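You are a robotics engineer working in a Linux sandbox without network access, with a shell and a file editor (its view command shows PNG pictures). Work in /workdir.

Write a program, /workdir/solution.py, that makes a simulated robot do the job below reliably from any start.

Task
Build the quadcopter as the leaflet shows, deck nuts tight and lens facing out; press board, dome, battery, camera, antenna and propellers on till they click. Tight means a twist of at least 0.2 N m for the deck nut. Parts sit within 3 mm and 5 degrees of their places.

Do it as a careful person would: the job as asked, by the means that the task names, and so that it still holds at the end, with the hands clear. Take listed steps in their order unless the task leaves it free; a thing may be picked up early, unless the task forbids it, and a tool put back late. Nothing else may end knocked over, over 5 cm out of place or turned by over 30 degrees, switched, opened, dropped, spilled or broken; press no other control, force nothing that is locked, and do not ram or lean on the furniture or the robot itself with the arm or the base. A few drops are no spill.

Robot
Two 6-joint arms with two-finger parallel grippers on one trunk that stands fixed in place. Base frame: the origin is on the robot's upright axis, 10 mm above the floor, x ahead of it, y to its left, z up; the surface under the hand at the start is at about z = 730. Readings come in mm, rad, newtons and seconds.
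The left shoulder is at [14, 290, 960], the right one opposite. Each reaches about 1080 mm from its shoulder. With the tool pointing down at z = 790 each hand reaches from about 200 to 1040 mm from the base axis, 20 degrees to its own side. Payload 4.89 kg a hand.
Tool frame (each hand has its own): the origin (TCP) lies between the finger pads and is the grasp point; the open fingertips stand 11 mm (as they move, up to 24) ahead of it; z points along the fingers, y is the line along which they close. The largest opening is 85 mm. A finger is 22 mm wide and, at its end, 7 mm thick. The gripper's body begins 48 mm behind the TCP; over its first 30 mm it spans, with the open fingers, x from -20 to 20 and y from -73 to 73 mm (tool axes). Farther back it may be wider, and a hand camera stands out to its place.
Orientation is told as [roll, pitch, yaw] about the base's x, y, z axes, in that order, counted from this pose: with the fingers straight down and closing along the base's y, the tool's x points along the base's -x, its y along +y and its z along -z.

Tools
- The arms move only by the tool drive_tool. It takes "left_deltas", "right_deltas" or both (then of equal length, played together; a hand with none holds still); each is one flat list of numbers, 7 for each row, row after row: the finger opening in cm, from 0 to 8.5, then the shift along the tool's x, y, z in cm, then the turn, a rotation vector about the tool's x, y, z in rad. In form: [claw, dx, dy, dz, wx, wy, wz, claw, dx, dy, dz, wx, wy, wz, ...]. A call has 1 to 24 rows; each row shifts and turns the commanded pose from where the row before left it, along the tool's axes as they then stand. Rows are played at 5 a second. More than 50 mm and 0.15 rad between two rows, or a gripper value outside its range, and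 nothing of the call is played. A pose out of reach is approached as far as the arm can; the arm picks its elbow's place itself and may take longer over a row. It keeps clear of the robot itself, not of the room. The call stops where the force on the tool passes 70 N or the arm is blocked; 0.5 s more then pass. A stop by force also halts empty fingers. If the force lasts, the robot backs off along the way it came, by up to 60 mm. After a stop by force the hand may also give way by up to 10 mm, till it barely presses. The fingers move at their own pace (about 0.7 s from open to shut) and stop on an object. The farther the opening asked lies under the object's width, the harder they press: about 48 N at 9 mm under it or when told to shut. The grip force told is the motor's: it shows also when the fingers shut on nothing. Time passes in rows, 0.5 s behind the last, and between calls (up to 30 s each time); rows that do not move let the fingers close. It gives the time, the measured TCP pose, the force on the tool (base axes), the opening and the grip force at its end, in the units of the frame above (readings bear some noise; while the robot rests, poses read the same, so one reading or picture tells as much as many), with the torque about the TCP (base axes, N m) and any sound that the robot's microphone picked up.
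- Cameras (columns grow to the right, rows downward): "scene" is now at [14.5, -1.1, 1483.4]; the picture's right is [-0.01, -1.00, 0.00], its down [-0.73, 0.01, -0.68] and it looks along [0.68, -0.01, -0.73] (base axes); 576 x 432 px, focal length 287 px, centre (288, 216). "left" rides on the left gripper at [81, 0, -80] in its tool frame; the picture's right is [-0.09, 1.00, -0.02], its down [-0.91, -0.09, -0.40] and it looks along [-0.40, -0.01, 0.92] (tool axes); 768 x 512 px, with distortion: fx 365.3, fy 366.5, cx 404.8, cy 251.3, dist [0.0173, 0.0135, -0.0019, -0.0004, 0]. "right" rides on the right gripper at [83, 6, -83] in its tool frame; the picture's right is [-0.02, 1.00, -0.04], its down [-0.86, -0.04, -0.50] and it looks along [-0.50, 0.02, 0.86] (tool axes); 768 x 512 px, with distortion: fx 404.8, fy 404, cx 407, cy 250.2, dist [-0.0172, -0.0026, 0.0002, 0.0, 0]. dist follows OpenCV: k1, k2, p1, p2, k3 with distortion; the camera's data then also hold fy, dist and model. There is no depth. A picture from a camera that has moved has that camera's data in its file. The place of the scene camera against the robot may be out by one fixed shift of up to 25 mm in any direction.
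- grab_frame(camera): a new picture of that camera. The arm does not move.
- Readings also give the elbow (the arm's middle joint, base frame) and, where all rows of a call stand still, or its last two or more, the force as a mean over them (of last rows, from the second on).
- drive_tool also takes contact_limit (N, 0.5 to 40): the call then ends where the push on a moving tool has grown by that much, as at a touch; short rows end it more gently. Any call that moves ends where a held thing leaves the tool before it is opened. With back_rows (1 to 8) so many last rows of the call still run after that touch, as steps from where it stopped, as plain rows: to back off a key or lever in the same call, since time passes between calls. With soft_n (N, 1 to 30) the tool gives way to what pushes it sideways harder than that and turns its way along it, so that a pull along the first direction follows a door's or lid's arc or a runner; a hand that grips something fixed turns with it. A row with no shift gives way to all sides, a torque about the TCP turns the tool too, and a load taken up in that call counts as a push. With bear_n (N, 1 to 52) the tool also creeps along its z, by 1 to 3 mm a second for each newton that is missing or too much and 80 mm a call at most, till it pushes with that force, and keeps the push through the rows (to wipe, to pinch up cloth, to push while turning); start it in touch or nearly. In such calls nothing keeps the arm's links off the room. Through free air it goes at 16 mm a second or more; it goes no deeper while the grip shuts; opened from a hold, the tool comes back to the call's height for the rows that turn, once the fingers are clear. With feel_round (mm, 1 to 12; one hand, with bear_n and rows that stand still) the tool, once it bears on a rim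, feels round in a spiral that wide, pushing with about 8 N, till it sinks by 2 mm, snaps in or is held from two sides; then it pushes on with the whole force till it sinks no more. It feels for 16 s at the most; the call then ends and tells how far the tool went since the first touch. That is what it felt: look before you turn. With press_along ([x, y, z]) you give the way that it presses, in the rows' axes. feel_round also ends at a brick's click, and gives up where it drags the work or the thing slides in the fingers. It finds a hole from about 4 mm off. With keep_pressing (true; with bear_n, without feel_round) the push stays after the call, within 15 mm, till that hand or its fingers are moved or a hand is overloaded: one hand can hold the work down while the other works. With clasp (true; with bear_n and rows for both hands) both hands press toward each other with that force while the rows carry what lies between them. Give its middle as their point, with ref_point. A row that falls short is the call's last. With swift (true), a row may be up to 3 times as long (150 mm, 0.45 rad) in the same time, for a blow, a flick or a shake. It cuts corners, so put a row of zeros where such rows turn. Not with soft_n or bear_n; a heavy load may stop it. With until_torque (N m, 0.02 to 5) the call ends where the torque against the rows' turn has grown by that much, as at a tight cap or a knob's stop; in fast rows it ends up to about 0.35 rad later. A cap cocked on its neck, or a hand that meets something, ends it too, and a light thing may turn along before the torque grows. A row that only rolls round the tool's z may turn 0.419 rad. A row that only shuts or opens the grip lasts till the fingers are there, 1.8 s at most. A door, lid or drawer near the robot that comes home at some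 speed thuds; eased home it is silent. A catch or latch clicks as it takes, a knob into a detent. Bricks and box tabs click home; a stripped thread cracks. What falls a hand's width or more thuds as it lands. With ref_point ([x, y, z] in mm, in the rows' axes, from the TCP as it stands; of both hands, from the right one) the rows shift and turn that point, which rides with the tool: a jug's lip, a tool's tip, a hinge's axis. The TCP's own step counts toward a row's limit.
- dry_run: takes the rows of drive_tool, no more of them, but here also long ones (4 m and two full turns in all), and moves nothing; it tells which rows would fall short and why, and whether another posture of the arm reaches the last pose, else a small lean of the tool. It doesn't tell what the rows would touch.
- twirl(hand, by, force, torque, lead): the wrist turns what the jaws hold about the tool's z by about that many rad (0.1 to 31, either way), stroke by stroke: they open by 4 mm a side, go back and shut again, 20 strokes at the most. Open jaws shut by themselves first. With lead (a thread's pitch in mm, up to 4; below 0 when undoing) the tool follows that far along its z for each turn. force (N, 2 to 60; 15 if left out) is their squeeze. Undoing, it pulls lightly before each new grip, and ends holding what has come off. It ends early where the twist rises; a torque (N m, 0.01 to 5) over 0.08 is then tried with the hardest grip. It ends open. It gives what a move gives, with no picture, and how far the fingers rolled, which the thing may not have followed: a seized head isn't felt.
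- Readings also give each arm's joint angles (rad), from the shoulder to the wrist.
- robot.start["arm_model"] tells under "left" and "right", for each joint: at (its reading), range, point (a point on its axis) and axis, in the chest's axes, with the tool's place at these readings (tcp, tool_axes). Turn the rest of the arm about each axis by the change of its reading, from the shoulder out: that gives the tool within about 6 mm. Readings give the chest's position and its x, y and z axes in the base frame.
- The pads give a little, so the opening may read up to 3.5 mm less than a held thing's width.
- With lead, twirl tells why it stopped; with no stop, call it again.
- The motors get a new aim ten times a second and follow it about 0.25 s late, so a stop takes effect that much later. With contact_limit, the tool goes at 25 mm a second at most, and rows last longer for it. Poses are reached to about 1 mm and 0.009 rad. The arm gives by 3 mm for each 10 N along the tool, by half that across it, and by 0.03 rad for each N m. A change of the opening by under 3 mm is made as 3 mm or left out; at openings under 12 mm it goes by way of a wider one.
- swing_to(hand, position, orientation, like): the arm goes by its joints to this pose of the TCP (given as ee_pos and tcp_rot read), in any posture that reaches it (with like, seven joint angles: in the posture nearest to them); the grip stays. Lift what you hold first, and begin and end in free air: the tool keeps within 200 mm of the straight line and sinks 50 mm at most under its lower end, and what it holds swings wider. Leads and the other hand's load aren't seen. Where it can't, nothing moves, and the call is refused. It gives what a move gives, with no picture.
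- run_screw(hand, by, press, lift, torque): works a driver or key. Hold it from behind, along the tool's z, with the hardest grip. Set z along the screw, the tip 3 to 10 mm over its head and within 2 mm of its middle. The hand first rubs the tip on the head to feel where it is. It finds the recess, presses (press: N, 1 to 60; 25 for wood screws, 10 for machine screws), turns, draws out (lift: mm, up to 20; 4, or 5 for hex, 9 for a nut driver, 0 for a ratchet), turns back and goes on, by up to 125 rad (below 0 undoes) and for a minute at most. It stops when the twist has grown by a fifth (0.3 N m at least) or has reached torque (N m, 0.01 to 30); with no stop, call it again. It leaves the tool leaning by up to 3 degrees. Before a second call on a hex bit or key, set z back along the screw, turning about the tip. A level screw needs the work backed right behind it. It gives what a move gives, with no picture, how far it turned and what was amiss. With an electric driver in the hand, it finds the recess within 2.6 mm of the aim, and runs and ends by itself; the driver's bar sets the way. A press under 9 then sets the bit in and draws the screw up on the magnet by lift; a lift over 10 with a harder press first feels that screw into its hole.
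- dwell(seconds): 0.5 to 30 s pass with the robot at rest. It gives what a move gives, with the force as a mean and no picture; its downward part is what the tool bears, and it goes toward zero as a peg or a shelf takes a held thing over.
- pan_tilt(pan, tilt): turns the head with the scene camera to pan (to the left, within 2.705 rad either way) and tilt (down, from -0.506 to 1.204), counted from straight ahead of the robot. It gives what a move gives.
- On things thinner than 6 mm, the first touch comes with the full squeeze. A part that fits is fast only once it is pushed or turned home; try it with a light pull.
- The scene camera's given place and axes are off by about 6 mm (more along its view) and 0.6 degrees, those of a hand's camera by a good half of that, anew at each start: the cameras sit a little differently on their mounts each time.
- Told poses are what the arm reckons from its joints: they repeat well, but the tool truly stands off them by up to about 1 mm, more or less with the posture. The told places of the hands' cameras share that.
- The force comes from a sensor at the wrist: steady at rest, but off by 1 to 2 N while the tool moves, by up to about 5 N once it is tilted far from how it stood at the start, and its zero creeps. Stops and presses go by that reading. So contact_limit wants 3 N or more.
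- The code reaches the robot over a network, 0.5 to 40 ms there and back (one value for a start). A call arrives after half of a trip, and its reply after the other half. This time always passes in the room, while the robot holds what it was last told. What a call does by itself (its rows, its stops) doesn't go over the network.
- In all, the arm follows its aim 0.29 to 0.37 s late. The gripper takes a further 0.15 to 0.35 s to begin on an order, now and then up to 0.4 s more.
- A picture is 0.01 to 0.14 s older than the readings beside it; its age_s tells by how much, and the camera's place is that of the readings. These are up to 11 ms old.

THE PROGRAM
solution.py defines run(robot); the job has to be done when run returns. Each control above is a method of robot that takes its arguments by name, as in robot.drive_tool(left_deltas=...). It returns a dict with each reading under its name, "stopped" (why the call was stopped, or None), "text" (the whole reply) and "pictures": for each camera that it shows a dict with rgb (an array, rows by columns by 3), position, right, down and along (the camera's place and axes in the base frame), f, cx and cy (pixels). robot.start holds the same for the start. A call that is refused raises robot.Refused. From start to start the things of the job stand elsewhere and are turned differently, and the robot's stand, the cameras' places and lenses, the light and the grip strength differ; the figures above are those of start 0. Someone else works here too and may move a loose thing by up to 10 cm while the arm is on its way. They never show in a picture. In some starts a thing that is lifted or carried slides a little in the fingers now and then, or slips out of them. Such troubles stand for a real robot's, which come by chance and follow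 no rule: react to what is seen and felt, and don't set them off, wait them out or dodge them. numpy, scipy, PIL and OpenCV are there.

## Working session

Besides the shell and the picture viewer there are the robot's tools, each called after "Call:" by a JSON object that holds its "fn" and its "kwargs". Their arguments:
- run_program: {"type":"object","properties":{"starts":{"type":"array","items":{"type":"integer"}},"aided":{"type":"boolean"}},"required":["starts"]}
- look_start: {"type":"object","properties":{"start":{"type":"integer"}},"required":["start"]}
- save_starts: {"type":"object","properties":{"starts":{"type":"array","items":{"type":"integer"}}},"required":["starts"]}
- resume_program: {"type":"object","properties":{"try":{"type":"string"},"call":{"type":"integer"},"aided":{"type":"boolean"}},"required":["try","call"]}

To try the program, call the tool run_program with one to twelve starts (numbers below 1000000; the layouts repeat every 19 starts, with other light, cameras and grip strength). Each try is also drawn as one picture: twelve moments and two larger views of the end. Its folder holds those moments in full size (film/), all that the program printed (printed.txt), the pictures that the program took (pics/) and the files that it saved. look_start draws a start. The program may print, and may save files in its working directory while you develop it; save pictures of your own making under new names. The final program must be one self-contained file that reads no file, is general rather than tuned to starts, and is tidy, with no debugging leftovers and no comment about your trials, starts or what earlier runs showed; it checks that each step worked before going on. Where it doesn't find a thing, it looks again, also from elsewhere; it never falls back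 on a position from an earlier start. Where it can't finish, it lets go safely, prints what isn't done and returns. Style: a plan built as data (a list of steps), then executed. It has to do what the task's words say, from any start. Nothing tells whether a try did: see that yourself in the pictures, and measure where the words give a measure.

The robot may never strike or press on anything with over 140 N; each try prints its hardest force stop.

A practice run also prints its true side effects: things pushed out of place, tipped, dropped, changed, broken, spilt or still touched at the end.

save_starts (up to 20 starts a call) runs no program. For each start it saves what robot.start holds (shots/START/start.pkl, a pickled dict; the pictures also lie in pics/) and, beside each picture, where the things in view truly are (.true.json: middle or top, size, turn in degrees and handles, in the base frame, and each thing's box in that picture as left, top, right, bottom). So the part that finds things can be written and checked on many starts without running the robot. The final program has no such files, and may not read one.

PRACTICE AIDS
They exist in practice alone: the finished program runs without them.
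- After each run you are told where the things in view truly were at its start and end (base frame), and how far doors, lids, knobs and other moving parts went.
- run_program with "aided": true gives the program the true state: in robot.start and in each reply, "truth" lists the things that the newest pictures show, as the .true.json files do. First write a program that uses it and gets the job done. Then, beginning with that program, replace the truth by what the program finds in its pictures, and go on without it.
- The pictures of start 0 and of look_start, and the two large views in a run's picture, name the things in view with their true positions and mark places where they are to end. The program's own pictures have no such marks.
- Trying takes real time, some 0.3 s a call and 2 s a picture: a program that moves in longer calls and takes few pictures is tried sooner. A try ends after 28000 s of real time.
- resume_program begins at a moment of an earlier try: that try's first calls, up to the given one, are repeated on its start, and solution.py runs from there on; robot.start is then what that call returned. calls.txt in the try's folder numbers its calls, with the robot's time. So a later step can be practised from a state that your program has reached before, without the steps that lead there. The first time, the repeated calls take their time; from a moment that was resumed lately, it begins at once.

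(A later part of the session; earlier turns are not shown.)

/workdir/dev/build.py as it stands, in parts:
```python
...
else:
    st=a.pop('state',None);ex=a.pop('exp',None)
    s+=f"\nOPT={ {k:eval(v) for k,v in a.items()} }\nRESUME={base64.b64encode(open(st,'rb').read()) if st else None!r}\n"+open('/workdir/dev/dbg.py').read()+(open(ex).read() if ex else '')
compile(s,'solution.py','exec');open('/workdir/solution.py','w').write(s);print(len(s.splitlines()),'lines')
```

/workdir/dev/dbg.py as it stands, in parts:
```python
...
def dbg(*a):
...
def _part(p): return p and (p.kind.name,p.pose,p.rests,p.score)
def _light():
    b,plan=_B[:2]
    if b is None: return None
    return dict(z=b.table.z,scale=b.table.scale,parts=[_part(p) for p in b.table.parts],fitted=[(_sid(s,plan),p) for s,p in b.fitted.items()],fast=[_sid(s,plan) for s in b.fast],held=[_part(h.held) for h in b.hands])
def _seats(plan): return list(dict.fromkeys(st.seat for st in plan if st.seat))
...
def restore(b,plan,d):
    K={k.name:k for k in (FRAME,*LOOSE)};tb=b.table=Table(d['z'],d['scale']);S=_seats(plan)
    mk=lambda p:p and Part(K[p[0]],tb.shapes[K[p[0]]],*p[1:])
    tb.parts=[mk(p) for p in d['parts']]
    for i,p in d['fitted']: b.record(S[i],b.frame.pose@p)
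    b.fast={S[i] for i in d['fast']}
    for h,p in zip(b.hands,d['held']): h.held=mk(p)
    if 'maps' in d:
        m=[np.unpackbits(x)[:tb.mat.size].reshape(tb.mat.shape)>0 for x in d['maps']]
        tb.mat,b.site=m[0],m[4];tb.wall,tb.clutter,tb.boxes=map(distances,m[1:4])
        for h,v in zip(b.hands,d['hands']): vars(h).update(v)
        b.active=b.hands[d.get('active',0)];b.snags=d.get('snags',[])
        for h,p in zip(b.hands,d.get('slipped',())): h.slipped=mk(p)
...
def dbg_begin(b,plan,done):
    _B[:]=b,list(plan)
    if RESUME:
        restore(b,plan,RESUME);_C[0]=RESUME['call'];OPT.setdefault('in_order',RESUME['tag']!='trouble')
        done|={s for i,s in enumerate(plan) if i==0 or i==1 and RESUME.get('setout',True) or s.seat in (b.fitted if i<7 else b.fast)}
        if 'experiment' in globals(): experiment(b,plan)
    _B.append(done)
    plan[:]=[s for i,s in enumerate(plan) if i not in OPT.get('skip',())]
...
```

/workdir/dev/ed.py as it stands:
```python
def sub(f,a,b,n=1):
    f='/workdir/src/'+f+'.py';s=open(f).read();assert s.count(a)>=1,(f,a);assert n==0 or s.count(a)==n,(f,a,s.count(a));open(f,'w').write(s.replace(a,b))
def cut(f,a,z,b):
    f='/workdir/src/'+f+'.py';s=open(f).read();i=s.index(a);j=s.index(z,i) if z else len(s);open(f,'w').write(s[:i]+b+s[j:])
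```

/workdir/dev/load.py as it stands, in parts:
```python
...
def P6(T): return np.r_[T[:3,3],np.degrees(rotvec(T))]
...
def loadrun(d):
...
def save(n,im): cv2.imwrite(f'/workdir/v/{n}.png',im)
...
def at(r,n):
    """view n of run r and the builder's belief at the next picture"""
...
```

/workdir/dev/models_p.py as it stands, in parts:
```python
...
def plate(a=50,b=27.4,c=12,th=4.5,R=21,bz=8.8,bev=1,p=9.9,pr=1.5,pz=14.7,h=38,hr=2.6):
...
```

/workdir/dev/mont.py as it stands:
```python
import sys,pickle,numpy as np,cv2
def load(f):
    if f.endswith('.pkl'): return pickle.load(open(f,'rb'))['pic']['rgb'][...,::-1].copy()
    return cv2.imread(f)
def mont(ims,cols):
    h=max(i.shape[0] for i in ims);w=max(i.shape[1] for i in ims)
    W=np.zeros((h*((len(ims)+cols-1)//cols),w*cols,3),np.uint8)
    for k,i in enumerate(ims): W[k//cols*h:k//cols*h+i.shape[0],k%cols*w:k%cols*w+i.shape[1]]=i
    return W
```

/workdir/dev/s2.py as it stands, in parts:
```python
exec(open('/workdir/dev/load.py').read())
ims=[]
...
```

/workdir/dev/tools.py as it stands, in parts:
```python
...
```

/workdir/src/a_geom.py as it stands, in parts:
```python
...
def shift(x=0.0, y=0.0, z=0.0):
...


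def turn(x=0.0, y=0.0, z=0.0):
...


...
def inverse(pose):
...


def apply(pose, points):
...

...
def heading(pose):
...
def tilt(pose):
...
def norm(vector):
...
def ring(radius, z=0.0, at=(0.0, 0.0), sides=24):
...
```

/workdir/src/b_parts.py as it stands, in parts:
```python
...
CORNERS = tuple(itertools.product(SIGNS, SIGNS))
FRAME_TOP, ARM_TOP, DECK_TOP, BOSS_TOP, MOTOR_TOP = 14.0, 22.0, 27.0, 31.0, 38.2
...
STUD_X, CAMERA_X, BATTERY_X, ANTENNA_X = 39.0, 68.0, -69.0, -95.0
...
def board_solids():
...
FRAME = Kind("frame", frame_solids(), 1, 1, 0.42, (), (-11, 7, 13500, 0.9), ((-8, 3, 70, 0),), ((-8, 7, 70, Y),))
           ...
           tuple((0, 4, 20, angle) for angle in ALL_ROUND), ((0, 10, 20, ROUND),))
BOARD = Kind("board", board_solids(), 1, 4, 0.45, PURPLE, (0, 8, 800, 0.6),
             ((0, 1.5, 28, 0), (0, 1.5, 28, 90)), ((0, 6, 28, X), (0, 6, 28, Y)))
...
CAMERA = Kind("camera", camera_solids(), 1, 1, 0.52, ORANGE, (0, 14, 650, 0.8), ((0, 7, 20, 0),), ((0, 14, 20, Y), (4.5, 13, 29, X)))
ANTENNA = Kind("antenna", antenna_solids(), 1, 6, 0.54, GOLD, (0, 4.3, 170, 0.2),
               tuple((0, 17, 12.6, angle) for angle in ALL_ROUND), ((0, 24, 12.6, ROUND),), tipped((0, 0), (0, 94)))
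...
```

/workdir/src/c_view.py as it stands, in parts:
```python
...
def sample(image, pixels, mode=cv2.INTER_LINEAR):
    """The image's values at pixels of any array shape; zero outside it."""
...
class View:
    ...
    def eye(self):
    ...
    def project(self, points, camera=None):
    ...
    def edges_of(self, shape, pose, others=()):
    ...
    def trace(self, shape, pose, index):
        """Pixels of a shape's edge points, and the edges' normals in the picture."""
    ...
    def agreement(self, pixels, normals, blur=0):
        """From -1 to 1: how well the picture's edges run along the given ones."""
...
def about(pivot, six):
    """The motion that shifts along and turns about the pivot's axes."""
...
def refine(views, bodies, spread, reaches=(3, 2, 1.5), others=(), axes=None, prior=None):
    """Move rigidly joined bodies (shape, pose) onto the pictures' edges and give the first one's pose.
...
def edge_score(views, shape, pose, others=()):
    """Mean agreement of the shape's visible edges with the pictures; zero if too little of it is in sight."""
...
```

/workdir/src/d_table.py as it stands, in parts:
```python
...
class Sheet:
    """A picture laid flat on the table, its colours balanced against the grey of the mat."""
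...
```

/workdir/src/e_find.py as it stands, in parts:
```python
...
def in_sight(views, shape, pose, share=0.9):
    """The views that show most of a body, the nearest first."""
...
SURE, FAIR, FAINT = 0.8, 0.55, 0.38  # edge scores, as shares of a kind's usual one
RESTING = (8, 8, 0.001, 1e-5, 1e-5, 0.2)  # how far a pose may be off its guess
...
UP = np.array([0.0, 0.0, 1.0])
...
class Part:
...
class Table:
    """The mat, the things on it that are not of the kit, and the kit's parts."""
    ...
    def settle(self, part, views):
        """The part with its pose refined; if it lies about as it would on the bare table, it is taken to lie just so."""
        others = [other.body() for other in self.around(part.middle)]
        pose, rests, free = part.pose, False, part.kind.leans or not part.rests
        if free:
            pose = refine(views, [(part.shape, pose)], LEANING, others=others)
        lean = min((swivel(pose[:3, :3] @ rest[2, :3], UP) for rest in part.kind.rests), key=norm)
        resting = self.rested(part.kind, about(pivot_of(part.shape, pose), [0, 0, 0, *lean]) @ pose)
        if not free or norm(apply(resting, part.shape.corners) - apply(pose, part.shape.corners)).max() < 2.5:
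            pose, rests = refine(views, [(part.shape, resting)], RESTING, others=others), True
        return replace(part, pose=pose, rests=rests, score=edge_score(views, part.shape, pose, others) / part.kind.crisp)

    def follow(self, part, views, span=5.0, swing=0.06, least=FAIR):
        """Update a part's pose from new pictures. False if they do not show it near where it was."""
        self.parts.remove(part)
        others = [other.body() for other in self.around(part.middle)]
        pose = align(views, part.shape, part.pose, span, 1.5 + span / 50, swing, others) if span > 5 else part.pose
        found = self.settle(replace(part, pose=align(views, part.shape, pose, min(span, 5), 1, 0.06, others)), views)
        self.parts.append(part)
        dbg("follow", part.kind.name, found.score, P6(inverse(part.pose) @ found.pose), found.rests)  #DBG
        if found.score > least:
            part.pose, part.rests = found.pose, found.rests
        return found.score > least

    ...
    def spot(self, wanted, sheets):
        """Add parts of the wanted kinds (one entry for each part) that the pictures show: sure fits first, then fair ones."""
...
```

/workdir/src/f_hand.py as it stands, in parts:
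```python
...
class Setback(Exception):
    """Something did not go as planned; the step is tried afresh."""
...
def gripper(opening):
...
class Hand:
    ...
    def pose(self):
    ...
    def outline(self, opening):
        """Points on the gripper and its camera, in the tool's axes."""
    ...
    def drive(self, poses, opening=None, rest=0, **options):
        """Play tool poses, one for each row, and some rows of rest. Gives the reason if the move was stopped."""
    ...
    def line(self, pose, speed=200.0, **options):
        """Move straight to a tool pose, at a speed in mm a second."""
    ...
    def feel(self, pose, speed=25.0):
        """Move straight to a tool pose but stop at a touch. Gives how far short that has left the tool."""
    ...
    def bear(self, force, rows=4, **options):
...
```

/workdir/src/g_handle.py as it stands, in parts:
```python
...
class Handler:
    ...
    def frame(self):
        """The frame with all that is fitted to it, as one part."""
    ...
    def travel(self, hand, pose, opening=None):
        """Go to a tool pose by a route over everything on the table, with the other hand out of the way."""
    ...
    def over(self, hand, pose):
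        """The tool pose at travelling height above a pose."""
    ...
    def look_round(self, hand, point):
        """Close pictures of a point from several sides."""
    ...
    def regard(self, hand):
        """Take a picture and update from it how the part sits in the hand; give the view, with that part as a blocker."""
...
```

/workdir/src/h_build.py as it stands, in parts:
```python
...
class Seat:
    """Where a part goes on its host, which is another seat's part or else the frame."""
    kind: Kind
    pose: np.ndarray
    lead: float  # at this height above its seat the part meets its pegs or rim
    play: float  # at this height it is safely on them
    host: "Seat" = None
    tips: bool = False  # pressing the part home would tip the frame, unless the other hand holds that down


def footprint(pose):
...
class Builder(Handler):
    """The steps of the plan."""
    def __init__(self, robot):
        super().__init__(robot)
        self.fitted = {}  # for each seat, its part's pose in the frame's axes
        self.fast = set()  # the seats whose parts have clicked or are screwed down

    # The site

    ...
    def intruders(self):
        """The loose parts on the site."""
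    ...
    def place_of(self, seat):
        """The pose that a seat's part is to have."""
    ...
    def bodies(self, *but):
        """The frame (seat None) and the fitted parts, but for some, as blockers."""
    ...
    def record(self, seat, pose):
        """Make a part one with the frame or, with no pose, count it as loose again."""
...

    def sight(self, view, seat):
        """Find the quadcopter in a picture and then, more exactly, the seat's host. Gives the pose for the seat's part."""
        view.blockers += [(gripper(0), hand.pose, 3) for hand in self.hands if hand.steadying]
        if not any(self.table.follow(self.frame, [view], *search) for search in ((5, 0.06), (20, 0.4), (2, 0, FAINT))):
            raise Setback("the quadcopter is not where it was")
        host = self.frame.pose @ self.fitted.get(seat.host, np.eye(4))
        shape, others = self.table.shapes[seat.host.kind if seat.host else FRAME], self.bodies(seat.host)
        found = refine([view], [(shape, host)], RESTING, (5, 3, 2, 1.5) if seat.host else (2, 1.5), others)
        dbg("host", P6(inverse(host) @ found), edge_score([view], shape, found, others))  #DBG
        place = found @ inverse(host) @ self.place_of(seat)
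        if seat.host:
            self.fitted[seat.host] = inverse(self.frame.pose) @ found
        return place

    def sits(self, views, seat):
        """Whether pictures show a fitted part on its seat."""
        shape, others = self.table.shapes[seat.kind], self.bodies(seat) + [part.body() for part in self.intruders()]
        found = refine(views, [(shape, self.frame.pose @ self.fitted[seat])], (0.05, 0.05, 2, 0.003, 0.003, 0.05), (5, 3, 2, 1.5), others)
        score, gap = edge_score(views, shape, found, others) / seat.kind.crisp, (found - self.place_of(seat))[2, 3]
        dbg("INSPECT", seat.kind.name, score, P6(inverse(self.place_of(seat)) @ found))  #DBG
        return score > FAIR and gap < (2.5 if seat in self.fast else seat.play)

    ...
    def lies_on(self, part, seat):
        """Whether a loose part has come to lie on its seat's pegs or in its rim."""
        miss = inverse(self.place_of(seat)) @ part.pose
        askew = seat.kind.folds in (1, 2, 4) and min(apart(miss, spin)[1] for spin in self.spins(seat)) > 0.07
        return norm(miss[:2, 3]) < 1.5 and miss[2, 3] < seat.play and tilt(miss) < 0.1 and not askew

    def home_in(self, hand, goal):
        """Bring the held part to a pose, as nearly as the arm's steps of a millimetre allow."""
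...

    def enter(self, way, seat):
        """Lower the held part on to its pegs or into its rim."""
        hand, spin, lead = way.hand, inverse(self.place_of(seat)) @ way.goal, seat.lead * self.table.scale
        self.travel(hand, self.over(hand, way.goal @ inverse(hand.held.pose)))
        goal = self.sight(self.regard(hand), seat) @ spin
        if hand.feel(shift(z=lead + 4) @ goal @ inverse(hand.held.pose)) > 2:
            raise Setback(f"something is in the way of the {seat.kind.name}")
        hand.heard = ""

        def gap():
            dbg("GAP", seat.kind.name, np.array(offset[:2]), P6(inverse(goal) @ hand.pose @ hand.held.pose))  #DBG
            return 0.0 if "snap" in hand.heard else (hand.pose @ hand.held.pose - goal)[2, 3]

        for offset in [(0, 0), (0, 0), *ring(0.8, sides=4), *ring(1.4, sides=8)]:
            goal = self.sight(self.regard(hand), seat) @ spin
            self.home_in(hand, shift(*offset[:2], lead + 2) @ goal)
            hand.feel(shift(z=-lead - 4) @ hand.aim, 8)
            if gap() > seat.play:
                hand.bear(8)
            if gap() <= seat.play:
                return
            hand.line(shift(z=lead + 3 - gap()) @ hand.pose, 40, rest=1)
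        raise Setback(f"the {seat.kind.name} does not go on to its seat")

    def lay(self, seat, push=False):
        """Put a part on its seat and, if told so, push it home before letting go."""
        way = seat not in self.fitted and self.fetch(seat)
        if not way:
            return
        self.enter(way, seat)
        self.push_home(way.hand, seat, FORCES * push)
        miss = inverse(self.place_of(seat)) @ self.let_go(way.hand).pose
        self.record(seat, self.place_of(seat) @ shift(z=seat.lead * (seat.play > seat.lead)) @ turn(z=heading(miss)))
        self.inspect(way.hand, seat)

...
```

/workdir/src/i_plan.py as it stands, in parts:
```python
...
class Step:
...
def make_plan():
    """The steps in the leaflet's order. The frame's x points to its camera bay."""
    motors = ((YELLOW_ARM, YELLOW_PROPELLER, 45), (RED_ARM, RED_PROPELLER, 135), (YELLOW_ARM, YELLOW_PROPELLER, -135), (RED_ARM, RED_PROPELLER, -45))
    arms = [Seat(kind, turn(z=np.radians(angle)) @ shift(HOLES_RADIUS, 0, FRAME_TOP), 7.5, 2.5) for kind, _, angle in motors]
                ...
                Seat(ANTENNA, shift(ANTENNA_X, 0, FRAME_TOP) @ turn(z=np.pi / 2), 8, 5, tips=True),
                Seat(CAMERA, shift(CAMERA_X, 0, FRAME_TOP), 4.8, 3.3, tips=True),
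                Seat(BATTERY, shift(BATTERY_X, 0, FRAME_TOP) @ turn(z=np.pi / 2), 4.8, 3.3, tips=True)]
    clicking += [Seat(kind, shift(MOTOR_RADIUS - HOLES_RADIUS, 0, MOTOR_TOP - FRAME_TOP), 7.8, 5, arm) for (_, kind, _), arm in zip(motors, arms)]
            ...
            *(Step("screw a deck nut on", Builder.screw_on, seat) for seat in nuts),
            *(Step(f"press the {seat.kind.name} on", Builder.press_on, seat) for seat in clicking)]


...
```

View /workdir/v/m1.png

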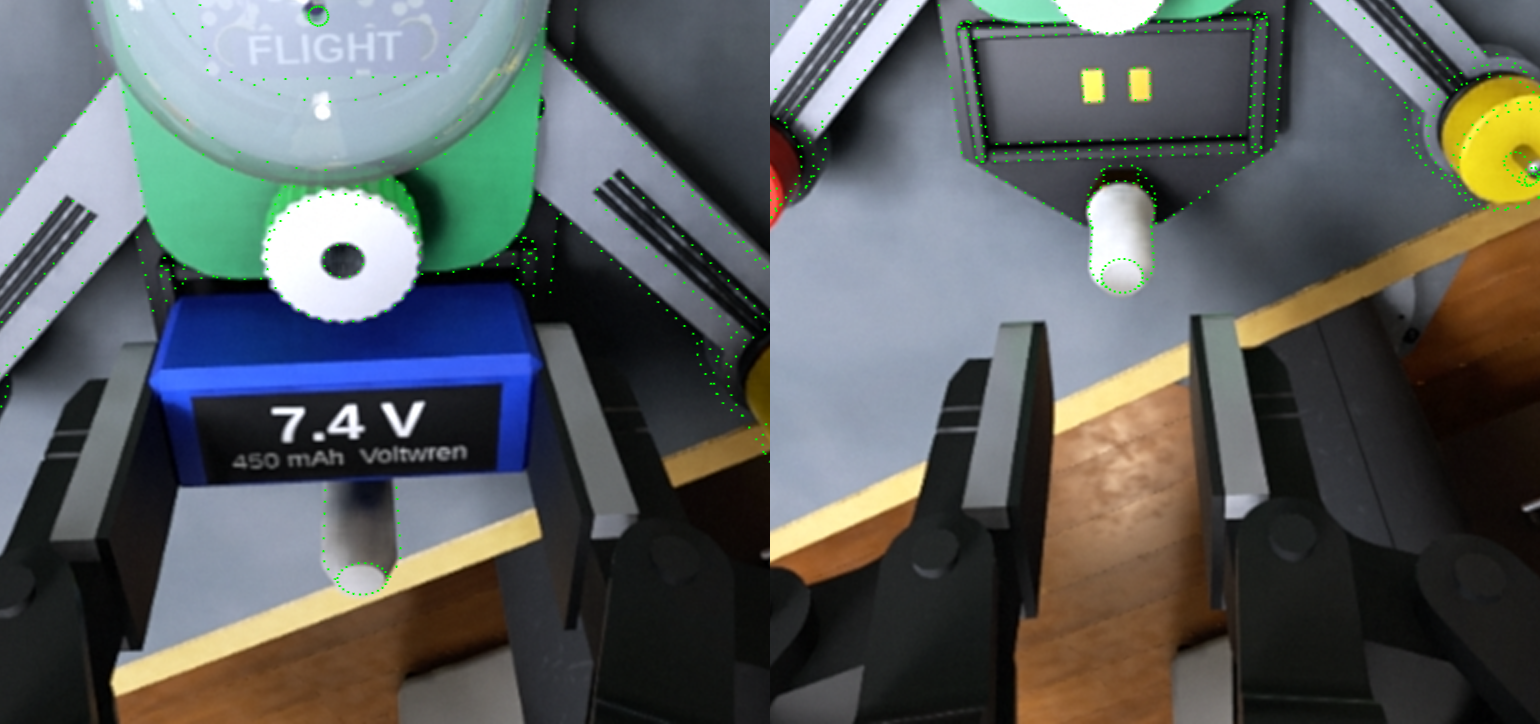

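```bash
cd /workdir && cat dev/lg; dev/lg 025 709 745 170 | cut -c1-170; cat > dev/s3.py <<'E'
exec(open('/workdir/dev/load.py').read())
for n in (543,603):
    v,b=at('025',n);seat=b.S[9]
    b.sight(v,seat)
    print([p.kind.name for p in b.intruders()], P6(b.fitted[seat]))
    print(b.sits([v],seat))
    sh=b.table.shapes[ANTENNA];P=b.frame.pose@b.fitted[seat]
    i=v.edges_of(sh,P,b.bodies(seat));print(len(i),Counter(sh.owner[i]))
    a=v.agreement(*v.trace(sh,P,i))
    for o in set(sh.owner[i]): print(o,a[sh.owner[i]==o].round(1))
E
python dev/s3.py
```

```text
#!/bin/bash
# lg run from to
awk -F'[][]' -v a=$2 -v b=$3 '$2>=a && $2<=b' /workdir/runs/$1*/log.txt | cut -c1-${4:-170}
[709] follow frame 0.76 [ 0.7 0.25 0. -0. 0. -0.03] True
[709] host [-0.21 -0.13 0. 0. -0. -0.02] 0.43
[709] INSPECT camera 0.86 [-0.01 -0.1 1.32 0.08 0.02 -0.63]
[709] ===== 13 press the battery on cpu 81.27
[709] pick battery right 0.17 [ 741. -334.9 730.24 -0. -0. 108.39] grip [ 0. 0. 26.58 -0. -0. -90. ]
[710] . r 1155.5 [ 740.1 -335.6 824.5] F [ 0.7 -0.9 -0.3] Tz 0.03 w 64.5 0.0
[711] follow battery 1.2 [ 0.3 -0.72 0. -0. 0. 0.01] True
[712] . r 1158.4 [ 742.8 -333.3 776.4] F [ 0.6 -1.1 0.2] Tz 0.03 w 64.5 0.1
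[713] . r 1159.4 [ 741.3 -334.3 776.4] F [ 0.4 -0.8 -0.1] Tz 0.02 w 64.5 0.1
[714] follow battery 1.15 [-0.02 -0.05 0. 0. 0. -0.07] True
[715] . r 1161.2 [ 740.4 -334.4 756.9] F [ 0.7 -1.1 0.2] Tz 0.03 w 64.5 0.1
[716] . r 1162.2 [ 742.5 -334.4 757.1] F [ 0.2 -1. -0.1] Tz 0.03 w 64.5 0.1
[717] . r 1164.0 [ 742.5 -334.4 757.3] F [ 0.1 -1.1 0. ] Tz 0.03 w 54.8 48.3
[718] follow battery 0.91 [-0.7 -0.32 -0. 0. -0. -0.19] True
[718] in hand [-0.3 0.55 -0.49 0.09 0.15 -0.1 ]
[719] . r 1165.2 [ 742.6 -334.4 776.7] F [ 0.3 -0.5 -1.1] Tz 0.0 w 54.8 47.6
[720] . r 1170.2 [567.7 -49.3 830.7] F [ 0.8 -1.3 -0.7] Tz 0.01 w 54.8 47.6
[721] regard 1.15 [ 0.02 0.25 -0. 0. 0. -0. ]
[721] follow frame 1.23 [ 0.18 0.04 0. -0. -0. 0.96] True
[721] host [-0.26 -0.43 0. 0. 0. -1.06] 0.5
[722] . r 1173.8 [566. -49.3 780.5] F [ 0.3 -1.1 -0.2] Tz 0.02 w 54.8 47.9
[723] regard 1.04 [ 0.03 0.01 -0. 0. 0. -0. ]
[723] follow frame 1.16 [-0.13 0.43 0. -0. 0. 0.02] True
[723] host [-0.19 -0.35 0. 0. 0. -0.94] 0.34
[724] . r 1175.3 [566. -49.3 778.4] F [ 0.6 -1. 0. ] Tz 0.02 w 54.8 47.8
[725] . r 1176.8 [566. -49.3 776. ] F [ 0.8 -0.5 0.6] Tz 0.03 w 54.8 47.7 the force on the tool changed by as much as was asked; the commanded pose now lies on the
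[725] GAP battery [0 0] [-0.18 0.04 4.96 -0.02 0.38 -0.05]
[726] . r 1178.4 [566.1 -49.2 775.8] F [-1.3 -0.8 7.5] Tz -0.02 w 54.8 47.8
[726] GAP battery [0 0] [-0.15 0.2 4.76 0.21 0.04 -0.17]
[726] GAP battery [0 0] [-0.15 0.2 4.76 0.21 0.04 -0.17]
[727] . r 1179.4 [565.8 -49.3 778.3] F [ 0.6 -1.1 -0.2] Tz 0.02 w 54.8 47.7
[728] regard 1.03 [-0.01 -0. -0. 0. 0. -0. ]
[728] follow frame 1.13 [-0.02 -0.36 0. 0. 0. 0.01] True
[728] host [-0.36 -0.37 0. 0. 0. -0.74] 0.26
[729] . r 1181.0 [565.1 -50.4 777.1] F [ 0.5 -1.2 -0.4] Tz 0.02 w 54.8 47.1
[730] . r 1182.3 [565. -50. 776.] F [ 0.6 -0.9 0.2] Tz 0.02 w 54.8 47.7 the force on the tool changed by as much as was asked; the commanded pose now lies on the
[730] GAP battery [0 0] [ 0.3 -0.62 4.96 -0.48 0.27 -0.37]
[731] . r 1183.9 [564.9 -49.8 775.7] F [-1.2 -1.8 7.6] Tz -0.04 w 54.8 47.4
[731] GAP battery [0 0] [ 0.29 -0.66 4.66 -0.19 -0.02 0.03]
[731] GAP battery [0 0] [ 0.29 -0.66 4.66 -0.19 -0.02 0.03]
[732] . r 1185.0 [564. -51.1 777.8] F [ 1. -1.2 -0.7] Tz 0.0 w 54.8 47.8
[733] regard 1.02 [ 0.03 -0.03 -0. 0. 0. -0. ]
[733] follow frame 1.17 [ 0.04 0.02 -0. -0. -0. -0.02] True
[733] host [-0.03 -0.41 0. 0. -0. -0.78] 0.27
[734] . r 1186.5 [567.1 -49.9 777.5] F [ 0.5 -1.2 -0.5] Tz 0.02 w 54.8 47.7
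[735] . r 1187.9 [567.3 -50. 775.9] F [ 0.3 -1.1 0.6] Tz 0.02 w 54.8 47.2 the force on the tool changed by as much as was asked; the commanded pose now lies on the
[735] GAP battery [0.8 0. ] [-0.57 1.2 4.86 -0.31 0.15 -0.03]
[736] . r 1189.6 [567.3 -49.9 775.8] F [ 0.3 -1.7 9.1] Tz 0.0 w 54.8 47.5
[736] GAP battery [0.8 0. ] [-0.61 1.35 4.76 0.09 0.04 -0.03]
[736] GAP battery [0.8 0. ] [-0.61 1.35 4.76 0.09 0.04 -0.03]
[737] . r 1190.6 [567. -50.1 778.3] F [ 0.5 -1. -0.7] Tz 0.0 w 54.8 47.7
[738] regard 1.01 [-0.02 0.02 -0. 0. 0. -0. ]
[738] follow frame 1.11 [0.17 0.01 0. 0. 0. 0.01] True
[738] host [ 0.17 -0.28 0. 0. 0. -0.79] 0.25
[739] . r 1192.2 [566. -50.1 777.1] F [ 0.9 -1.6 -0.2] Tz 0.01 w 54.8 47.2
[740] . r 1193.2 [566.1 -48.9 777. ] F [ 0.9 -1.4 -0.4] Tz 0.02 w 54.8 47.9
[741] . r 1194.4 [566. -48.9 776. ] F [ 0.6 -1.3 0.5] Tz 0.03 w 54.8 47.8 the force on the tool changed by as much as was asked; the commanded pose now lies on the
[741] GAP battery [0. 0.8] [-1.02 -0.72 4.96 -0.08 0.44 -0.03]
[742] . r 1196.0 [565.9 -48.8 775.8] F [ 1.2 -1.5 6.8] Tz 0.04 w 54.8 47.8
[742] GAP battery [0. 0.8] [-0.99 -0.69 4.76 0.26 0.27 -0.03]
[742] GAP battery [0. 0.8] [-0.99 -0.69 4.76 0.26 0.27 -0.03]
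[743] . r 1197.1 [566. -48.7 777.8] F [ 0.7 -1.7 -0.6] Tz 0.0 w 54.8 46.9
[744] regard 1.02 [-0.01 -0. -0. 0. 0. -0. ]
[744] follow frame 1.1 [-0.25 0.11 0. 0. 0. -0.01] True
[744] host [-0.44 -0.26 0. 0. 0. -0.73] 0.27
[745] . r 1198.7 [564.6 -49.9 776.6] F [ 0.7 -1.1 -0.4] Tz 0.03 w 54.8 47.7
follow frame 1.203 [ 0.11  0.07 -0.   -0.   -0.    0.  ] True
host [-0.29 -0.47  0.    0.    0.   -0.96] 0.621
[] [ -93.09    0.     13.72   -0.     -0.   -151.09]
INSPECT antenna 0.094 [  0.     0.01   1.72   0.01  -0.01 118.8 ]
False
125 Counter({np.int64(2): 58, np.int64(0): 47, np.int64(1): 20})
0 [ 0.1  0.2  0.3  0.2  0.1  0.  -0.1  0.   0.2  0.6  0.7 -0.   0.2  0.2  0.2  0.1  0.1  0.1  0.4  0.3  0.3  0.3 -0.2  0.  -0.2  0.  -0.  -0.3 -0.8 -0.3 -0.4 -0.6 -0.3 -0.2 -0.2 -0.   0.8  0.   0.
  0.   0.   0.  -0.   0.   0.   0.   0.1]
1 [ 0.   0.  -0.  -0.8 -0.1  0.1 -0.   0.   0.2  0.6  0.1  0.2  0.   0.6  0.7  0.3  0.   0.   0.1  0. ]
2 [ 0.   0.2 -0.4 -0.1 -0.  -0.   0.  -0.  -0.  -0.  -0.  -0.  -0.2 -0.7  0.3 -0.   0.2  0.1  0.1  0.1  0.3  0.2  0.   0.   0.   0.   0.   0.   0.  -0.  -0.  -0.  -0.   0.  -0.1  0.3 -0.   0.   0.8
  0.4 -0.1 -0.3  0.6  0.2 -0.   0.2  0.2  0.3  0.1  0.1 -0.3 -0.3 -0.3 -0.2 -0.5 -0.4  0.  -0.2]
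follow frame 1.073 [-0.22 -0.1  -0.   -0.   -0.    0.24] True
host [-0.31 -0.33  0.   -0.    0.   -0.94] 0.561
[] [ -93.09    0.     13.72   -0.     -0.   -151.09]
INSPECT antenna 0.135 [  0.01   0.    -0.1   -0.01  -0.01 119.01]
False
128 Counter({np.int64(2): 60, np.int64(0): 47, np.int64(1): 21})
0 [ 0.7  0.6  0.5  0.3  0.  -0.9 -0.4 -0.1 -0.2 -0.1 -0.5  0.   0.   0.   0.  -0.  -0.2  0.4 -0.1  0.5  0.3  0.1  0.  -0.  -0.   0.2  0.2  0.1  0.1  0.2 -0.1  0.2 -0.1 -0.   0.   0.  -0.1  0.3 -0.2
  0.2 -0.  -0.1 -0.3 -0.4 -0.5 -0.5 -0.2]
1 [ 0.2 -0.  -0.7  0.4  0.4  0.4  0.4  0.4  0.4 -0.   0.1  0.1 -0.   0.4  0.9  0.5 -0.3 -0.  -0.1 -0.3 -0.2]
2 [ 0.2 -0.1 -0.2 -0.2 -0.8 -0.3 -0.4 -0.9 -0.3 -0.4 -0.2 -0.   0.   0.   0.3  0.   0.1  0.   0.2  0.4  0.5  0.5  0.5  0.6  0.6  0.5  0.5  0.6  0.  -0.1  0.2  0.4 -0.   0.   0.3  0.4  0.1  0.6 -0.1
 -0.1  0.4  0.1  0.4  0.   0.2  0.1  0.2  0.3  0.2 -0.2 -0.3  0.3  0.  -0.  -0.1  0.   0.1  0.   0.6  0.7]
```

```bash
cd /workdir && for d in runs/*; do if grep -q "GAP battery" $d/log.txt 2>/dev/null; then echo $d; grep "GAP battery" $d/log.txt | uniq | cut -c1-100 | head -30; fi; done; for d in runs/*; do if grep -q "GAP camera" $d/log.txt 2>/dev/null; then echo $d; grep "GAP camera" $d/log.txt | uniq| cut -c1-100 | head -14; fi; done
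```

```text
runs/020_start0
[492] GAP battery [0 0] [-0.12 0.13 4.98 0.18 0.13 0.18]
[493] GAP battery [0 0] [ 0.02 -0.19 4.78 0.35 0.02 0.18]
[498] GAP battery [0 0] [ 0.08 0.2 4.98 -0.33 0.18 -0.15]
[499] GAP battery [0 0] [ 0.03 0.38 4.78 -0.05 0.01 -0.26]
[505] GAP battery [0.8 0. ] [-0.59 0.3 4.68 -0.05 0.01 -0.1 ]
[506] GAP battery [0.8 0. ] [-0.74 0.31 4.58 0.07 0.13 0.3 ]
[510] GAP battery [0. 0.8] [-0.27 -0.16 4.68 0.07 0.13 0.02]
[511] GAP battery [0. 0.8] [-0.41 -0.25 4.38 0.07 0.53 -0.1 ]
[515] GAP battery [-0.8 0. ] [ 0.55 -0.78 1.28 -0.16 -0.16 0.03]
runs/025_start0
[725] GAP battery [0 0] [-0.18 0.04 4.96 -0.02 0.38 -0.05]
[726] GAP battery [0 0] [-0.15 0.2 4.76 0.21 0.04 -0.17]
[730] GAP battery [0 0] [ 0.3 -0.62 4.96 -0.48 0.27 -0.37]
[731] GAP battery [0 0] [ 0.29 -0.66 4.66 -0.19 -0.02 0.03]
[735] GAP battery [0.8 0. ] [-0.57 1.2 4.86 -0.31 0.15 -0.03]
[736] GAP battery [0.8 0. ] [-0.61 1.35 4.76 0.09 0.04 -0.03]
[741] GAP battery [0. 0.8] [-1.02 -0.72 4.96 -0.08 0.44 -0.03]
[742] GAP battery [0. 0.8] [-0.99 -0.69 4.76 0.26 0.27 -0.03]
[746] GAP battery [-0.8 0. ] [ 0.74 -0.78 4.76 -0.19 -0.02 0.04]
[747] GAP battery [-0.8 0. ] [ 0.64 -0.83 4.76 -0.02 0.09 -0.08]
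[751] GAP battery [-0. -0.8] [ 1.19 0.18 4.66 -0.19 0.04 0.09]
[752] GAP battery [-0. -0.8] [ 1.1 0.19 4.66 -0.08 0.04 -0.02]
[756] GAP battery [1.4 0. ] [-0.65 1.43 4.96 -0.59 -0.14 0.21]
[757] GAP battery [1.4 0. ] [-0.7 1.31 4.76 -0.19 0.04 0.21]
[762] GAP battery [0.99 0.99] [-1.7 0.85 4.76 -0.19 0.04 -0.03]
[763] GAP battery [0.99 0.99] [-1.88 1.07 4.66 -0.02 0.04 -0.14]
[767] GAP battery [0. 1.4] [-1.57 -0.68 4.66 -0.19 0.04 0.05]
[768] GAP battery [0. 1.4] [-1.48 -0.56 4.66 -0.02 0.04 0.05]
[772] GAP battery [-0.99 0.99] [-0.24 -1.46 4.66 -0.02 0.04 -0.27]
[773] GAP battery [-0.99 0.99] [-0.33 -1.44 4.66 0.09 0.04 -0.27]
[777] GAP battery [-1.4 0. ] [ 0.54 -1.39 4.86 -0.19 -0.54 0.14]
[778] GAP battery [-1.4 0. ] [ 0.32 -1.39 4.56 -0.19 -0.08 0.25]
[782] GAP battery [-0.99 -0.99] [ 1. -0.8 4.66 -0.14 -0.25 0.03]
[783] GAP battery [-0.99 -0.99] [ 1.23 -0.35 4.46 -0.02 -0.42 -0.09]
[789] GAP battery [-0. -1.4] [ 1.36 0.93 5.06 -0.19 0.26 0.07]
[790] GAP battery [-0. -1.4] [ 1.55 0.61 4.96 -0.02 0.04 0.07]
[794] GAP battery [ 0.99 -0.99] [ 0.67 0.82 4.96 -0.14 0.15 0.05]
[795] GAP battery [ 0.99 -0.99] [ 0.82 0.92 4.86 -0.02 0.04 0.05]
runs/020_start0
[544] GAP camera [0 0] [ 0.48 0.26 1.31 -0.3 -0.16 -0.01]
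runs/023_start0
[219] GAP camera [0 0] [ 0.39 -0.28 1.52 -0.13 0.06 0.1 ]
runs/025_start0
[659] GAP camera [0 0] [ 0.22 -0.35 4.79 0.02 0.08 0.15]
[660] GAP camera [0 0] [ 0.28 -0.31 4.79 0.02 0.14 0.21]
[665] GAP camera [0 0] [ 0.28 -0.1 4.99 0.02 0.08 -0.03]
[666] GAP camera [0 0] [0.42 0.08 4.79 0.02 0.08 0.09]
[670] GAP camera [0.8 0. ] [ 0.72 -0.02 4.99 0.25 -0.32 -0.09]
[671] GAP camera [0.8 0. ] [ 0.73 0.07 5. 0.25 -0.44 -0.09]
[676] GAP camera [0. 0.8] [-0.08 1.03 4.99 -0.09 0.02 0.3 ]
[677] GAP camera [0. 0.8] [0.04 1.18 4.89 0.02 0.14 0.36]
[681] GAP camera [-0.8 0. ] [-0.86 0.09 4.79 0.02 0.02 -0.36]
[682] GAP camera [-0.8 0. ] [-0.8 0.17 4.69 0.02 0.25 -0.24]
[686] GAP camera [-0. -0.8] [ 0.2 -0.17 1.29 -0.49 -0.15 -0.11]
```

```bash
cd /workdir && cp -r src bak_src_3 && cat > /tmp/e.py <<'E'
exec(open('/workdir/dev/ed.py').read())
sub('h_build','''    tips: bool = False  # pressing the part home would tip the frame, unless the other hand holds that down
''','''    tips: bool = False  # pressing the part home would tip the frame, unless the other hand holds that down
    bay: tuple = ()  # half the length and width of a part that goes into a square rim
''')
sub('h_build','''        self.fast = set()  # the seats whose parts have clicked or are screwed down
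''','''        self.fast = set()  # the seats whose parts have clicked or are screwed down
        self.rigid = False  # the arms and the plate have been measured as the nuts hold them
''')
cut('h_build','    def sight(self','    def sits(self','''    def locate(self, views, seat, reaches=(5, 3, 2, 1.5)):
        """The pose of the bare frame (seat None) or of one fitted part, which has some play on it."""
        shape, pose = self.table.shapes[seat.kind if seat else FRAME], self.frame.pose @ self.fitted.get(seat, np.eye(4))
        found = refine(views, [(shape, pose)], RESTING, reaches, self.bodies(seat))
        dbg("host", seat and seat.kind.name, P6(inverse(pose) @ found), edge_score(views, shape, found, self.bodies(seat)))  #DBG
        return found

    def measure(self, _):
        """See from all round just where the nuts have clamped the arms and the plate."""
        views = self.look_round(self.active, self.frame.middle)
        if not self.table.follow(self.frame, views, 10, 0.2):
            raise Setback("the quadcopter is not where it was")
        poses = {seat: self.locate(views, seat) for seat in (None, *self.fitted)}
        self.frame.pose = poses.pop(None)
        for seat, pose in poses.items():
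            self.record(seat, pose)
            dbg("measured", seat.kind.name, P6(inverse(self.place_of(seat)) @ pose))  #DBG
        self.rigid = True

    def sight(self, view, seat):
        """Find the quadcopter in a picture and then, more exactly, the seat's host. Gives the pose for the seat's part."""
        view.blockers += [(gripper(0), hand.pose, 3) for hand in self.hands if hand.steadying]
        if not any(self.table.follow(self.frame, [view], *search) for search in ((5, 0.06), (20, 0.4), (2, 0, FAINT))):
            raise Setback("the quadcopter is not where it was")
        if seat.host:
            self.fitted[seat.host] = inverse(self.frame.pose) @ self.locate([view], seat.host)
        elif not self.rigid:
            return self.locate([view], None, (2, 1.5)) @ inverse(self.frame.pose) @ self.place_of(seat)
        return self.place_of(seat)

''')
cut('h_build','    def enter(self','    def lay(self','''    def hook_in(self, hand, seat, goal):
        """Dip one corner of the held part into its bay, draw it into the bay's own corner and tip the part level there."""
        half = self.table.scale * np.array(seat.bay)
        signs = np.array(max(CORNERS, key=lambda signs: norm(apply(goal, [*half * signs, 0]) - self.frame.middle)))
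        corner, lean = goal @ shift(*half * signs), np.cross(UP, [*2.1 * signs / half, 0])
        poses = [about(corner, [*reach * signs, height, *lean * share]) @ goal @ inverse(hand.held.pose)
                 for reach, height, share in ((-3, 8, 1), (-3, 2.3, 1), (2, 2.3, 1), (2.5, 2.3, 0.6), (3, 2.3, 0.3), (3, 2.3, 0))]
        hand.feel(poses[0])
        if not hand.feel(poses[1], 15):
            hand.drive(np.repeat(poses[2:], 2, axis=0), contact_limit=8)
        if tilt(hand.aim @ hand.held.pose) > 0.03:
            hand.line(shift(z=seat.lead + 2) @ goal @ inverse(hand.held.pose), 30, rest=1)

    def enter(self, way, seat):
        """Lower the held part on to its pegs or into its rim."""
        hand, spin, lead = way.hand, inverse(self.place_of(seat)) @ way.goal, seat.lead * self.table.scale
        self.travel(hand, self.over(hand, way.goal @ inverse(hand.held.pose)))
        goal = self.sight(self.regard(hand), seat) @ spin
        if hand.feel(shift(z=lead + 4) @ goal @ inverse(hand.held.pose)) > 2:
            raise Setback(f"something is in the way of the {seat.kind.name}")
        hand.heard = ""

        def gap():
            return 0.0 if "snap" in hand.heard else (hand.pose @ hand.held.pose - goal)[2, 3]

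        for offset in [(0, 0), (0, 0), *ring(0.8, sides=4), *ring(1.4, sides=8)]:
            goal = shift(*offset[:2]) @ self.sight(self.regard(hand), seat) @ spin
            if seat.bay:
                self.hook_in(hand, seat, goal)
            else:
                self.home_in(hand, shift(z=lead + 2) @ goal)
            hand.feel(shift(z=-gap() - 2) @ hand.aim, 8)
            if gap() > seat.play:
                hand.bear(8)
            dbg("GAP", seat.kind.name, np.array(offset[:2]), P6(inverse(shift(*-np.array(offset[:2])) @ goal) @ hand.pose @ hand.held.pose), gap())  #DBG
            if gap() <= seat.play:
                return
            hand.line(shift(z=lead + 3 - gap()) @ hand.pose, 40, rest=1)
        raise Setback(f"the {seat.kind.name} does not go on to its seat")

''')
sub('i_plan','''Seat(CAMERA, shift(CAMERA_X, 0, FRAME_TOP), 4.8, 3.3, tips=True)''','''Seat(CAMERA, shift(CAMERA_X, 0, FRAME_TOP), 4.8, 3.3, tips=True, bay=(10, 10))''')
sub('i_plan','''4.8, 3.3, tips=True)]''','''4.8, 3.3, tips=True, bay=(28, 12))]''')
sub('i_plan','''            *(Step(f"press the''','''            Step("look the clamped arms over", Builder.measure),
            *(Step(f"press the''')
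E
python /tmp/e.py
python - <<'E'
s=open('/workdir/dev/dbg.py').read()
s=s.replace("held=[_part(h.held) for h in b.hands])","held=[_part(h.held) for h in b.hands],rigid=b.rigid)")
s=s.replace("    b.fast={S[i] for i in d['fast']}\n","    b.fast={S[i] for i in d['fast']};b.rigid=d.get('rigid',False)\n")
s=s.replace("or s.seat in (b.fitted","or i==9 and b.rigid or s.seat in (b.fitted")
open('/workdir/dev/dbg.py','w').write(s)
E
python dev/build.py state=runs/025_start0/state0643.z setbacks=3; cat runs/025_start0/calls.txt | sed -n '640,645p' | cut -c1-100
```

```text
2172 lines
640 1038.6 s drive_tool
641 1038.6 s grab_frame
642 1041.0 s drive_tool
643 1041.0 s grab_frame
644 1047.9 s drive_tool
645 1053.4 s drive_tool
```

```bash
cd /workdir && python - <<'E'
exec(open('/workdir/dev/ed.py').read())
sub('h_build','if not hand.feel(poses[1], 15):','if hand.feel(poses[1], 15) < 1.2:')
E
cat dev/p2.py; ls runs; cat dev/tools.py | head -40
```

```text
exec(open('/workdir/dev/load.py').read())
C=pickle.load(open('dev/C.pkl','rb'));ims=[];S={}
def truth_of(p,T):
    w=p.kind.name.split()
    c=[t for t in T if all(x in t['name'] for x in w) and 'rest' not in t['name']]
    return min([norm(np.array(t['centre'][:2])-p.middle[:2]) for t in c],default=99)
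def draw(tb):
    im=np.zeros(GRID.shape[:2]+(3,),np.uint8);im[tb.mat]=90;im[tb.wall<0]=(0,0,120);im[tb.clutter<0]=(0,160,255);im[tb.boxes<0]=(255,0,160)
    for p in tb.parts:
        for s in p.shape.solids: paint(im,apply(p.pose,s),(0,255,0))
    return im
for d in sorted(glob.glob('runs/010*')):
    V,T=loadrun(d);t0=time.time();CANDS=[]
    for v in V['survey']: v.pose=v.told@C[d,v.side][0]
    _,fr,sc=C[d,'right'];tb=Table(fr[2,3],sc)
    sheets=[Sheet(v,tb.z) for v in V['survey']];tb.outline(sheets)
    tb.parts.append(Part(FRAME,tb.shapes[FRAME],fr));tb.spot([k for k in LOOSE for _ in range(k.count)],sheets);tb.outline(sheets)
    tb.chart(sheets);ims.append(draw(tb))
    print(d,len(tb.parts),round(time.time()-t0),len(CANDS),[(p.kind.name,round(p.score,2),p.middle[:2].round()) for p in tb.parts if truth_of(p,T)>2.5])
    for k in LOOSE:
        a=S.setdefault(k.name,([],[]))
        a[0].extend(round(p.score,2) for p in tb.parts if p.kind is k and truth_of(p,T)<2.5)
        a[1].extend(round(p.score,2) for p in CANDS if p.kind is k and truth_of(p,T)>6 and all(norm(p.middle-q.middle)>6 or q.kind is not k for q in tb.parts))
for k,(a,b) in S.items(): print(k,sorted(a)[:6],'false',sorted(b)[::-1][:5])
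save('m1',mont(ims,2))
002_start1
003_start0
004_start0
005_start0
006_start0
007_start0
008_start0
009_start0
010_start21
010_start23
010_start25
010_start32
010_start33
010_start34
011_start0
012_start0
013_start20
014_start20
015_start20
016_start0
016_start22
016_start24
016_start26
017_start0
018_start0
019_start0
020_start0
021_start0
022_start0
023_start0
024_start0
025_start0
import pickle,glob,inspect,sys,json
sys.path.append('/workdir/dev')
from mont import mont
np.set_printoptions(suppress=True,precision=2,linewidth=200)
def overlay(v,bodies,size=400,pad=8,dots=True):
    px=[v.trace(s,p,v.edges_of(s,p))[0] for s,p in bodies]
    a=np.vstack(px)
    if len(a)==0: return np.zeros((size,size,3),np.uint8)
    c=(a.min(0)+a.max(0))/2;r=(a.max(0)-a.min(0)).max()/2+pad;k=size/2/r
    M=np.array([[k,0,size/2-k*c[0]],[0,k,size/2-k*c[1]]])
    im=cv2.warpAffine(np.ascontiguousarray(v.rgb[...,::-1]).clip(0,255).astype(np.uint8),M,(size,size),flags=cv2.INTER_CUBIC)
    for q,col in zip(px,itertools.cycle([(255,0,255),(0,255,0),(255,255,0),(0,128,255)])):
        for u in q@M[:,:2].T+M[:,2]:
            if dots: cv2.circle(im,(int(round(u[0]*4)),int(round(u[1]*4))),3,col,-1,cv2.LINE_AA,2)
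    return im
```

```bash
cd /workdir && time python dev/p2.py 2>&1 | cut -c1-220
```

```text
runs/010_start21 16 18 21 []
runs/010_start23 17 16 20 [('yellow propeller', 0.9, array([ 808., -286.]))]
runs/010_start25 17 24 41 []
runs/010_start32 17 21 26 []
runs/010_start33 17 11 16 []
runs/010_start34 16 16 31 []
deck plate [0.89, 0.92, 0.96, 0.98, 0.99, 1.04] false []
red arm [0.96, 0.97, 0.99, 1.0, 1.01, 1.04] false []
yellow arm [0.82, 0.93, 0.93, 0.95, 0.97, 0.99] false [0.28, 0.24, 0.23, 0.1, 0.07]
red propeller [0.95, 0.96, 0.99, 1.0, 1.01, 1.01] false []
yellow propeller [0.97, 1.0, 1.01, 1.02, 1.02, 1.03] false []
battery [0.97, 0.98, 0.99, 0.99, 1.04, 1.06] false []
camera [0.79, 0.91, 0.95, 1.03, 1.04, 1.04] false [0.22, 0.21, 0.13, 0.1, 0.09]
board [0.7, 0.91, 1.02, 1.06, 1.11] false [0.33]
deck nut [0.94, 0.95, 1.04, 1.05, 1.07, 1.07] false [0.45, 0.42, 0.4, 0.35, 0.32]
dome [0.96, 0.99, 1.04, 1.1, 1.14, 1.23] false []
antenna [0.77, 0.85, 0.87, 0.94, 1.0, 1.02] false [0.55, 0.47, 0.47, 0.44, 0.41]
real	1m47.623s
user	1m47.573s
sys	0m1.145s
```

```bash
cd /workdir && cat > /tmp/e.py <<'E'
exec(open('/workdir/dev/ed.py').read())
sub('e_find','''            pose, rests = refine(views, [(part.shape, resting)], RESTING, others=others), True
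''','''            pose, rests = refine(views, [(part.shape, resting)], RESTING, others=others), True
        if part.kind is BOARD and len(views) > 2:
            pose = pose @ self.lettering(pose, views)
''')
sub('e_find','''    def follow(self''','''    def lettering(self, pose, views):
        """The quarter turns that point the board's x at its lettering. The print is palest toward +x and -y then."""
        spots = self.scale * np.array([(x, y, 8.6) for x, y in itertools.product(range(-12, 13), repeat=2) if max(abs(x), abs(y)) > 7])
        colours = [sample(view.rgb, view.project(apply(pose, spots))) + 1 for view in views]
        x, y, _ = sum(colour[:, 1] / colour[:, 2] for colour in colours) @ spots
        dbg("lettering", np.degrees(np.arctan2(y, x)), np.hypot(x, y))  #DBG
        return turn(z=np.pi / 2 * np.ceil(np.arctan2(y, x) / (np.pi / 2)))

    def follow(self''')
sub('b_parts','board_solids(), 1, 4,','board_solids(), 1, 1,')
sub('h_build','seat.kind.folds in (1, 2, 4)','seat.kind.folds in (1, 2)')
E
python /tmp/e.py; cat > dev/p3.py <<'E'
exec(open('/workdir/dev/load.py').read())
C=pickle.load(open('dev/C.pkl','rb'))
for d in sorted(glob.glob('runs/010*')):
    V,T=loadrun(d)
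    for v in V['survey']: v.pose=v.told@C[d,v.side][0]
    _,fr,sc=C[d,'right'];tb=Table(fr[2,3],sc)
    sheets=[Sheet(v,tb.z) for v in V['survey']];tb.outline(sheets)
    tb.parts.append(Part(FRAME,tb.shapes[FRAME],fr));tb.spot([BOARD],sheets)
    t=[t for t in T if 'board' in t['name'] and 'card' not in t['name']]
    print(d,[(np.degrees(heading(p.pose)).round(),p.score) for p in tb.parts[1:]],[{k:v for k,v in x.items() if k in('name','yaw','turn','yaw_deg')} for x in t])
E
python dev/p3.py
```

```text
runs/010_start21 [] [{'name': 'flight board', 'yaw': 162.0}]
lettering 57.015 264.271
lettering -122.985 264.271
lettering -32.985 264.271
runs/010_start23 [(np.float64(-88.0), 1.1135440009126651)] [{'name': 'flight board', 'yaw': 92.0}]
lettering 175.03 526.25
lettering 85.03 526.234
lettering -94.97 526.25
lettering 27.586 1022.706
lettering 117.587 1022.692
lettering -152.414 1022.706
runs/010_start25 [(np.float64(114.0), 0.6986309681655627)] [{'name': 'flight board', 'yaw': -66.0}]
lettering 11.288 287.625
lettering 11.288 287.625
lettering 101.288 287.625
runs/010_start32 [(np.float64(-73.0), 1.058305306920796)] [{'name': 'flight board', 'yaw': 17.0}]
lettering -6.405 505.524
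lettering -96.405 505.524
lettering 83.595 505.524
runs/010_start33 [(np.float64(138.0), 0.9055911983703155)] [{'name': 'flight board', 'yaw': -41.0}]
lettering -86.78 581.146
lettering 3.22 581.146
lettering -176.78 581.146
runs/010_start34 [(np.float64(72.0), 1.0220397594289925)] [{'name': 'flight board', 'yaw': 162.0}]
```

```bash
cd /workdir && cat > dev/p3.py <<'E'
exec(open('/workdir/dev/load.py').read())
C=pickle.load(open('dev/C.pkl','rb'));ims=[];D=[]
def dbg(*a):pass
for d in sorted(glob.glob('runs/010*')):
    V,T=loadrun(d)
    for v in V['survey']: v.pose=v.told@C[d,v.side][0]
    _,fr,sc=C[d,'right'];tb=Table(fr[2,3],sc)
    sheets=[Sheet(v,tb.z) for v in V['survey']];tb.outline(sheets)
    tb.parts.append(Part(FRAME,tb.shapes[FRAME],fr));tb.spot([BOARD],sheets)
    t=[t for t in T if 'flight' in t['name']][0]
    for p in tb.parts[1:]:
        P=p.pose@turn(z=np.pi/2*round((np.radians(t['yaw']+180)-heading(p.pose))/(np.pi/2)))
        g=np.arange(-17,17,.2);G=np.stack(np.meshgrid(g,-g,[8.6]),-1)[:,:,0]*sc
        for v in in_sight(V['survey'],p.shape,P)[:3]:
            im=sample(v.rgb,v.project(apply(P,G)));D.append((d,im));ims.append(im[...,::-1].astype(np.uint8))
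pickle.dump(D,open('/tmp/boards.pkl','wb'))
save('m1',mont(ims,6))
E
python dev/p3.py
```

```text
(no output)
```

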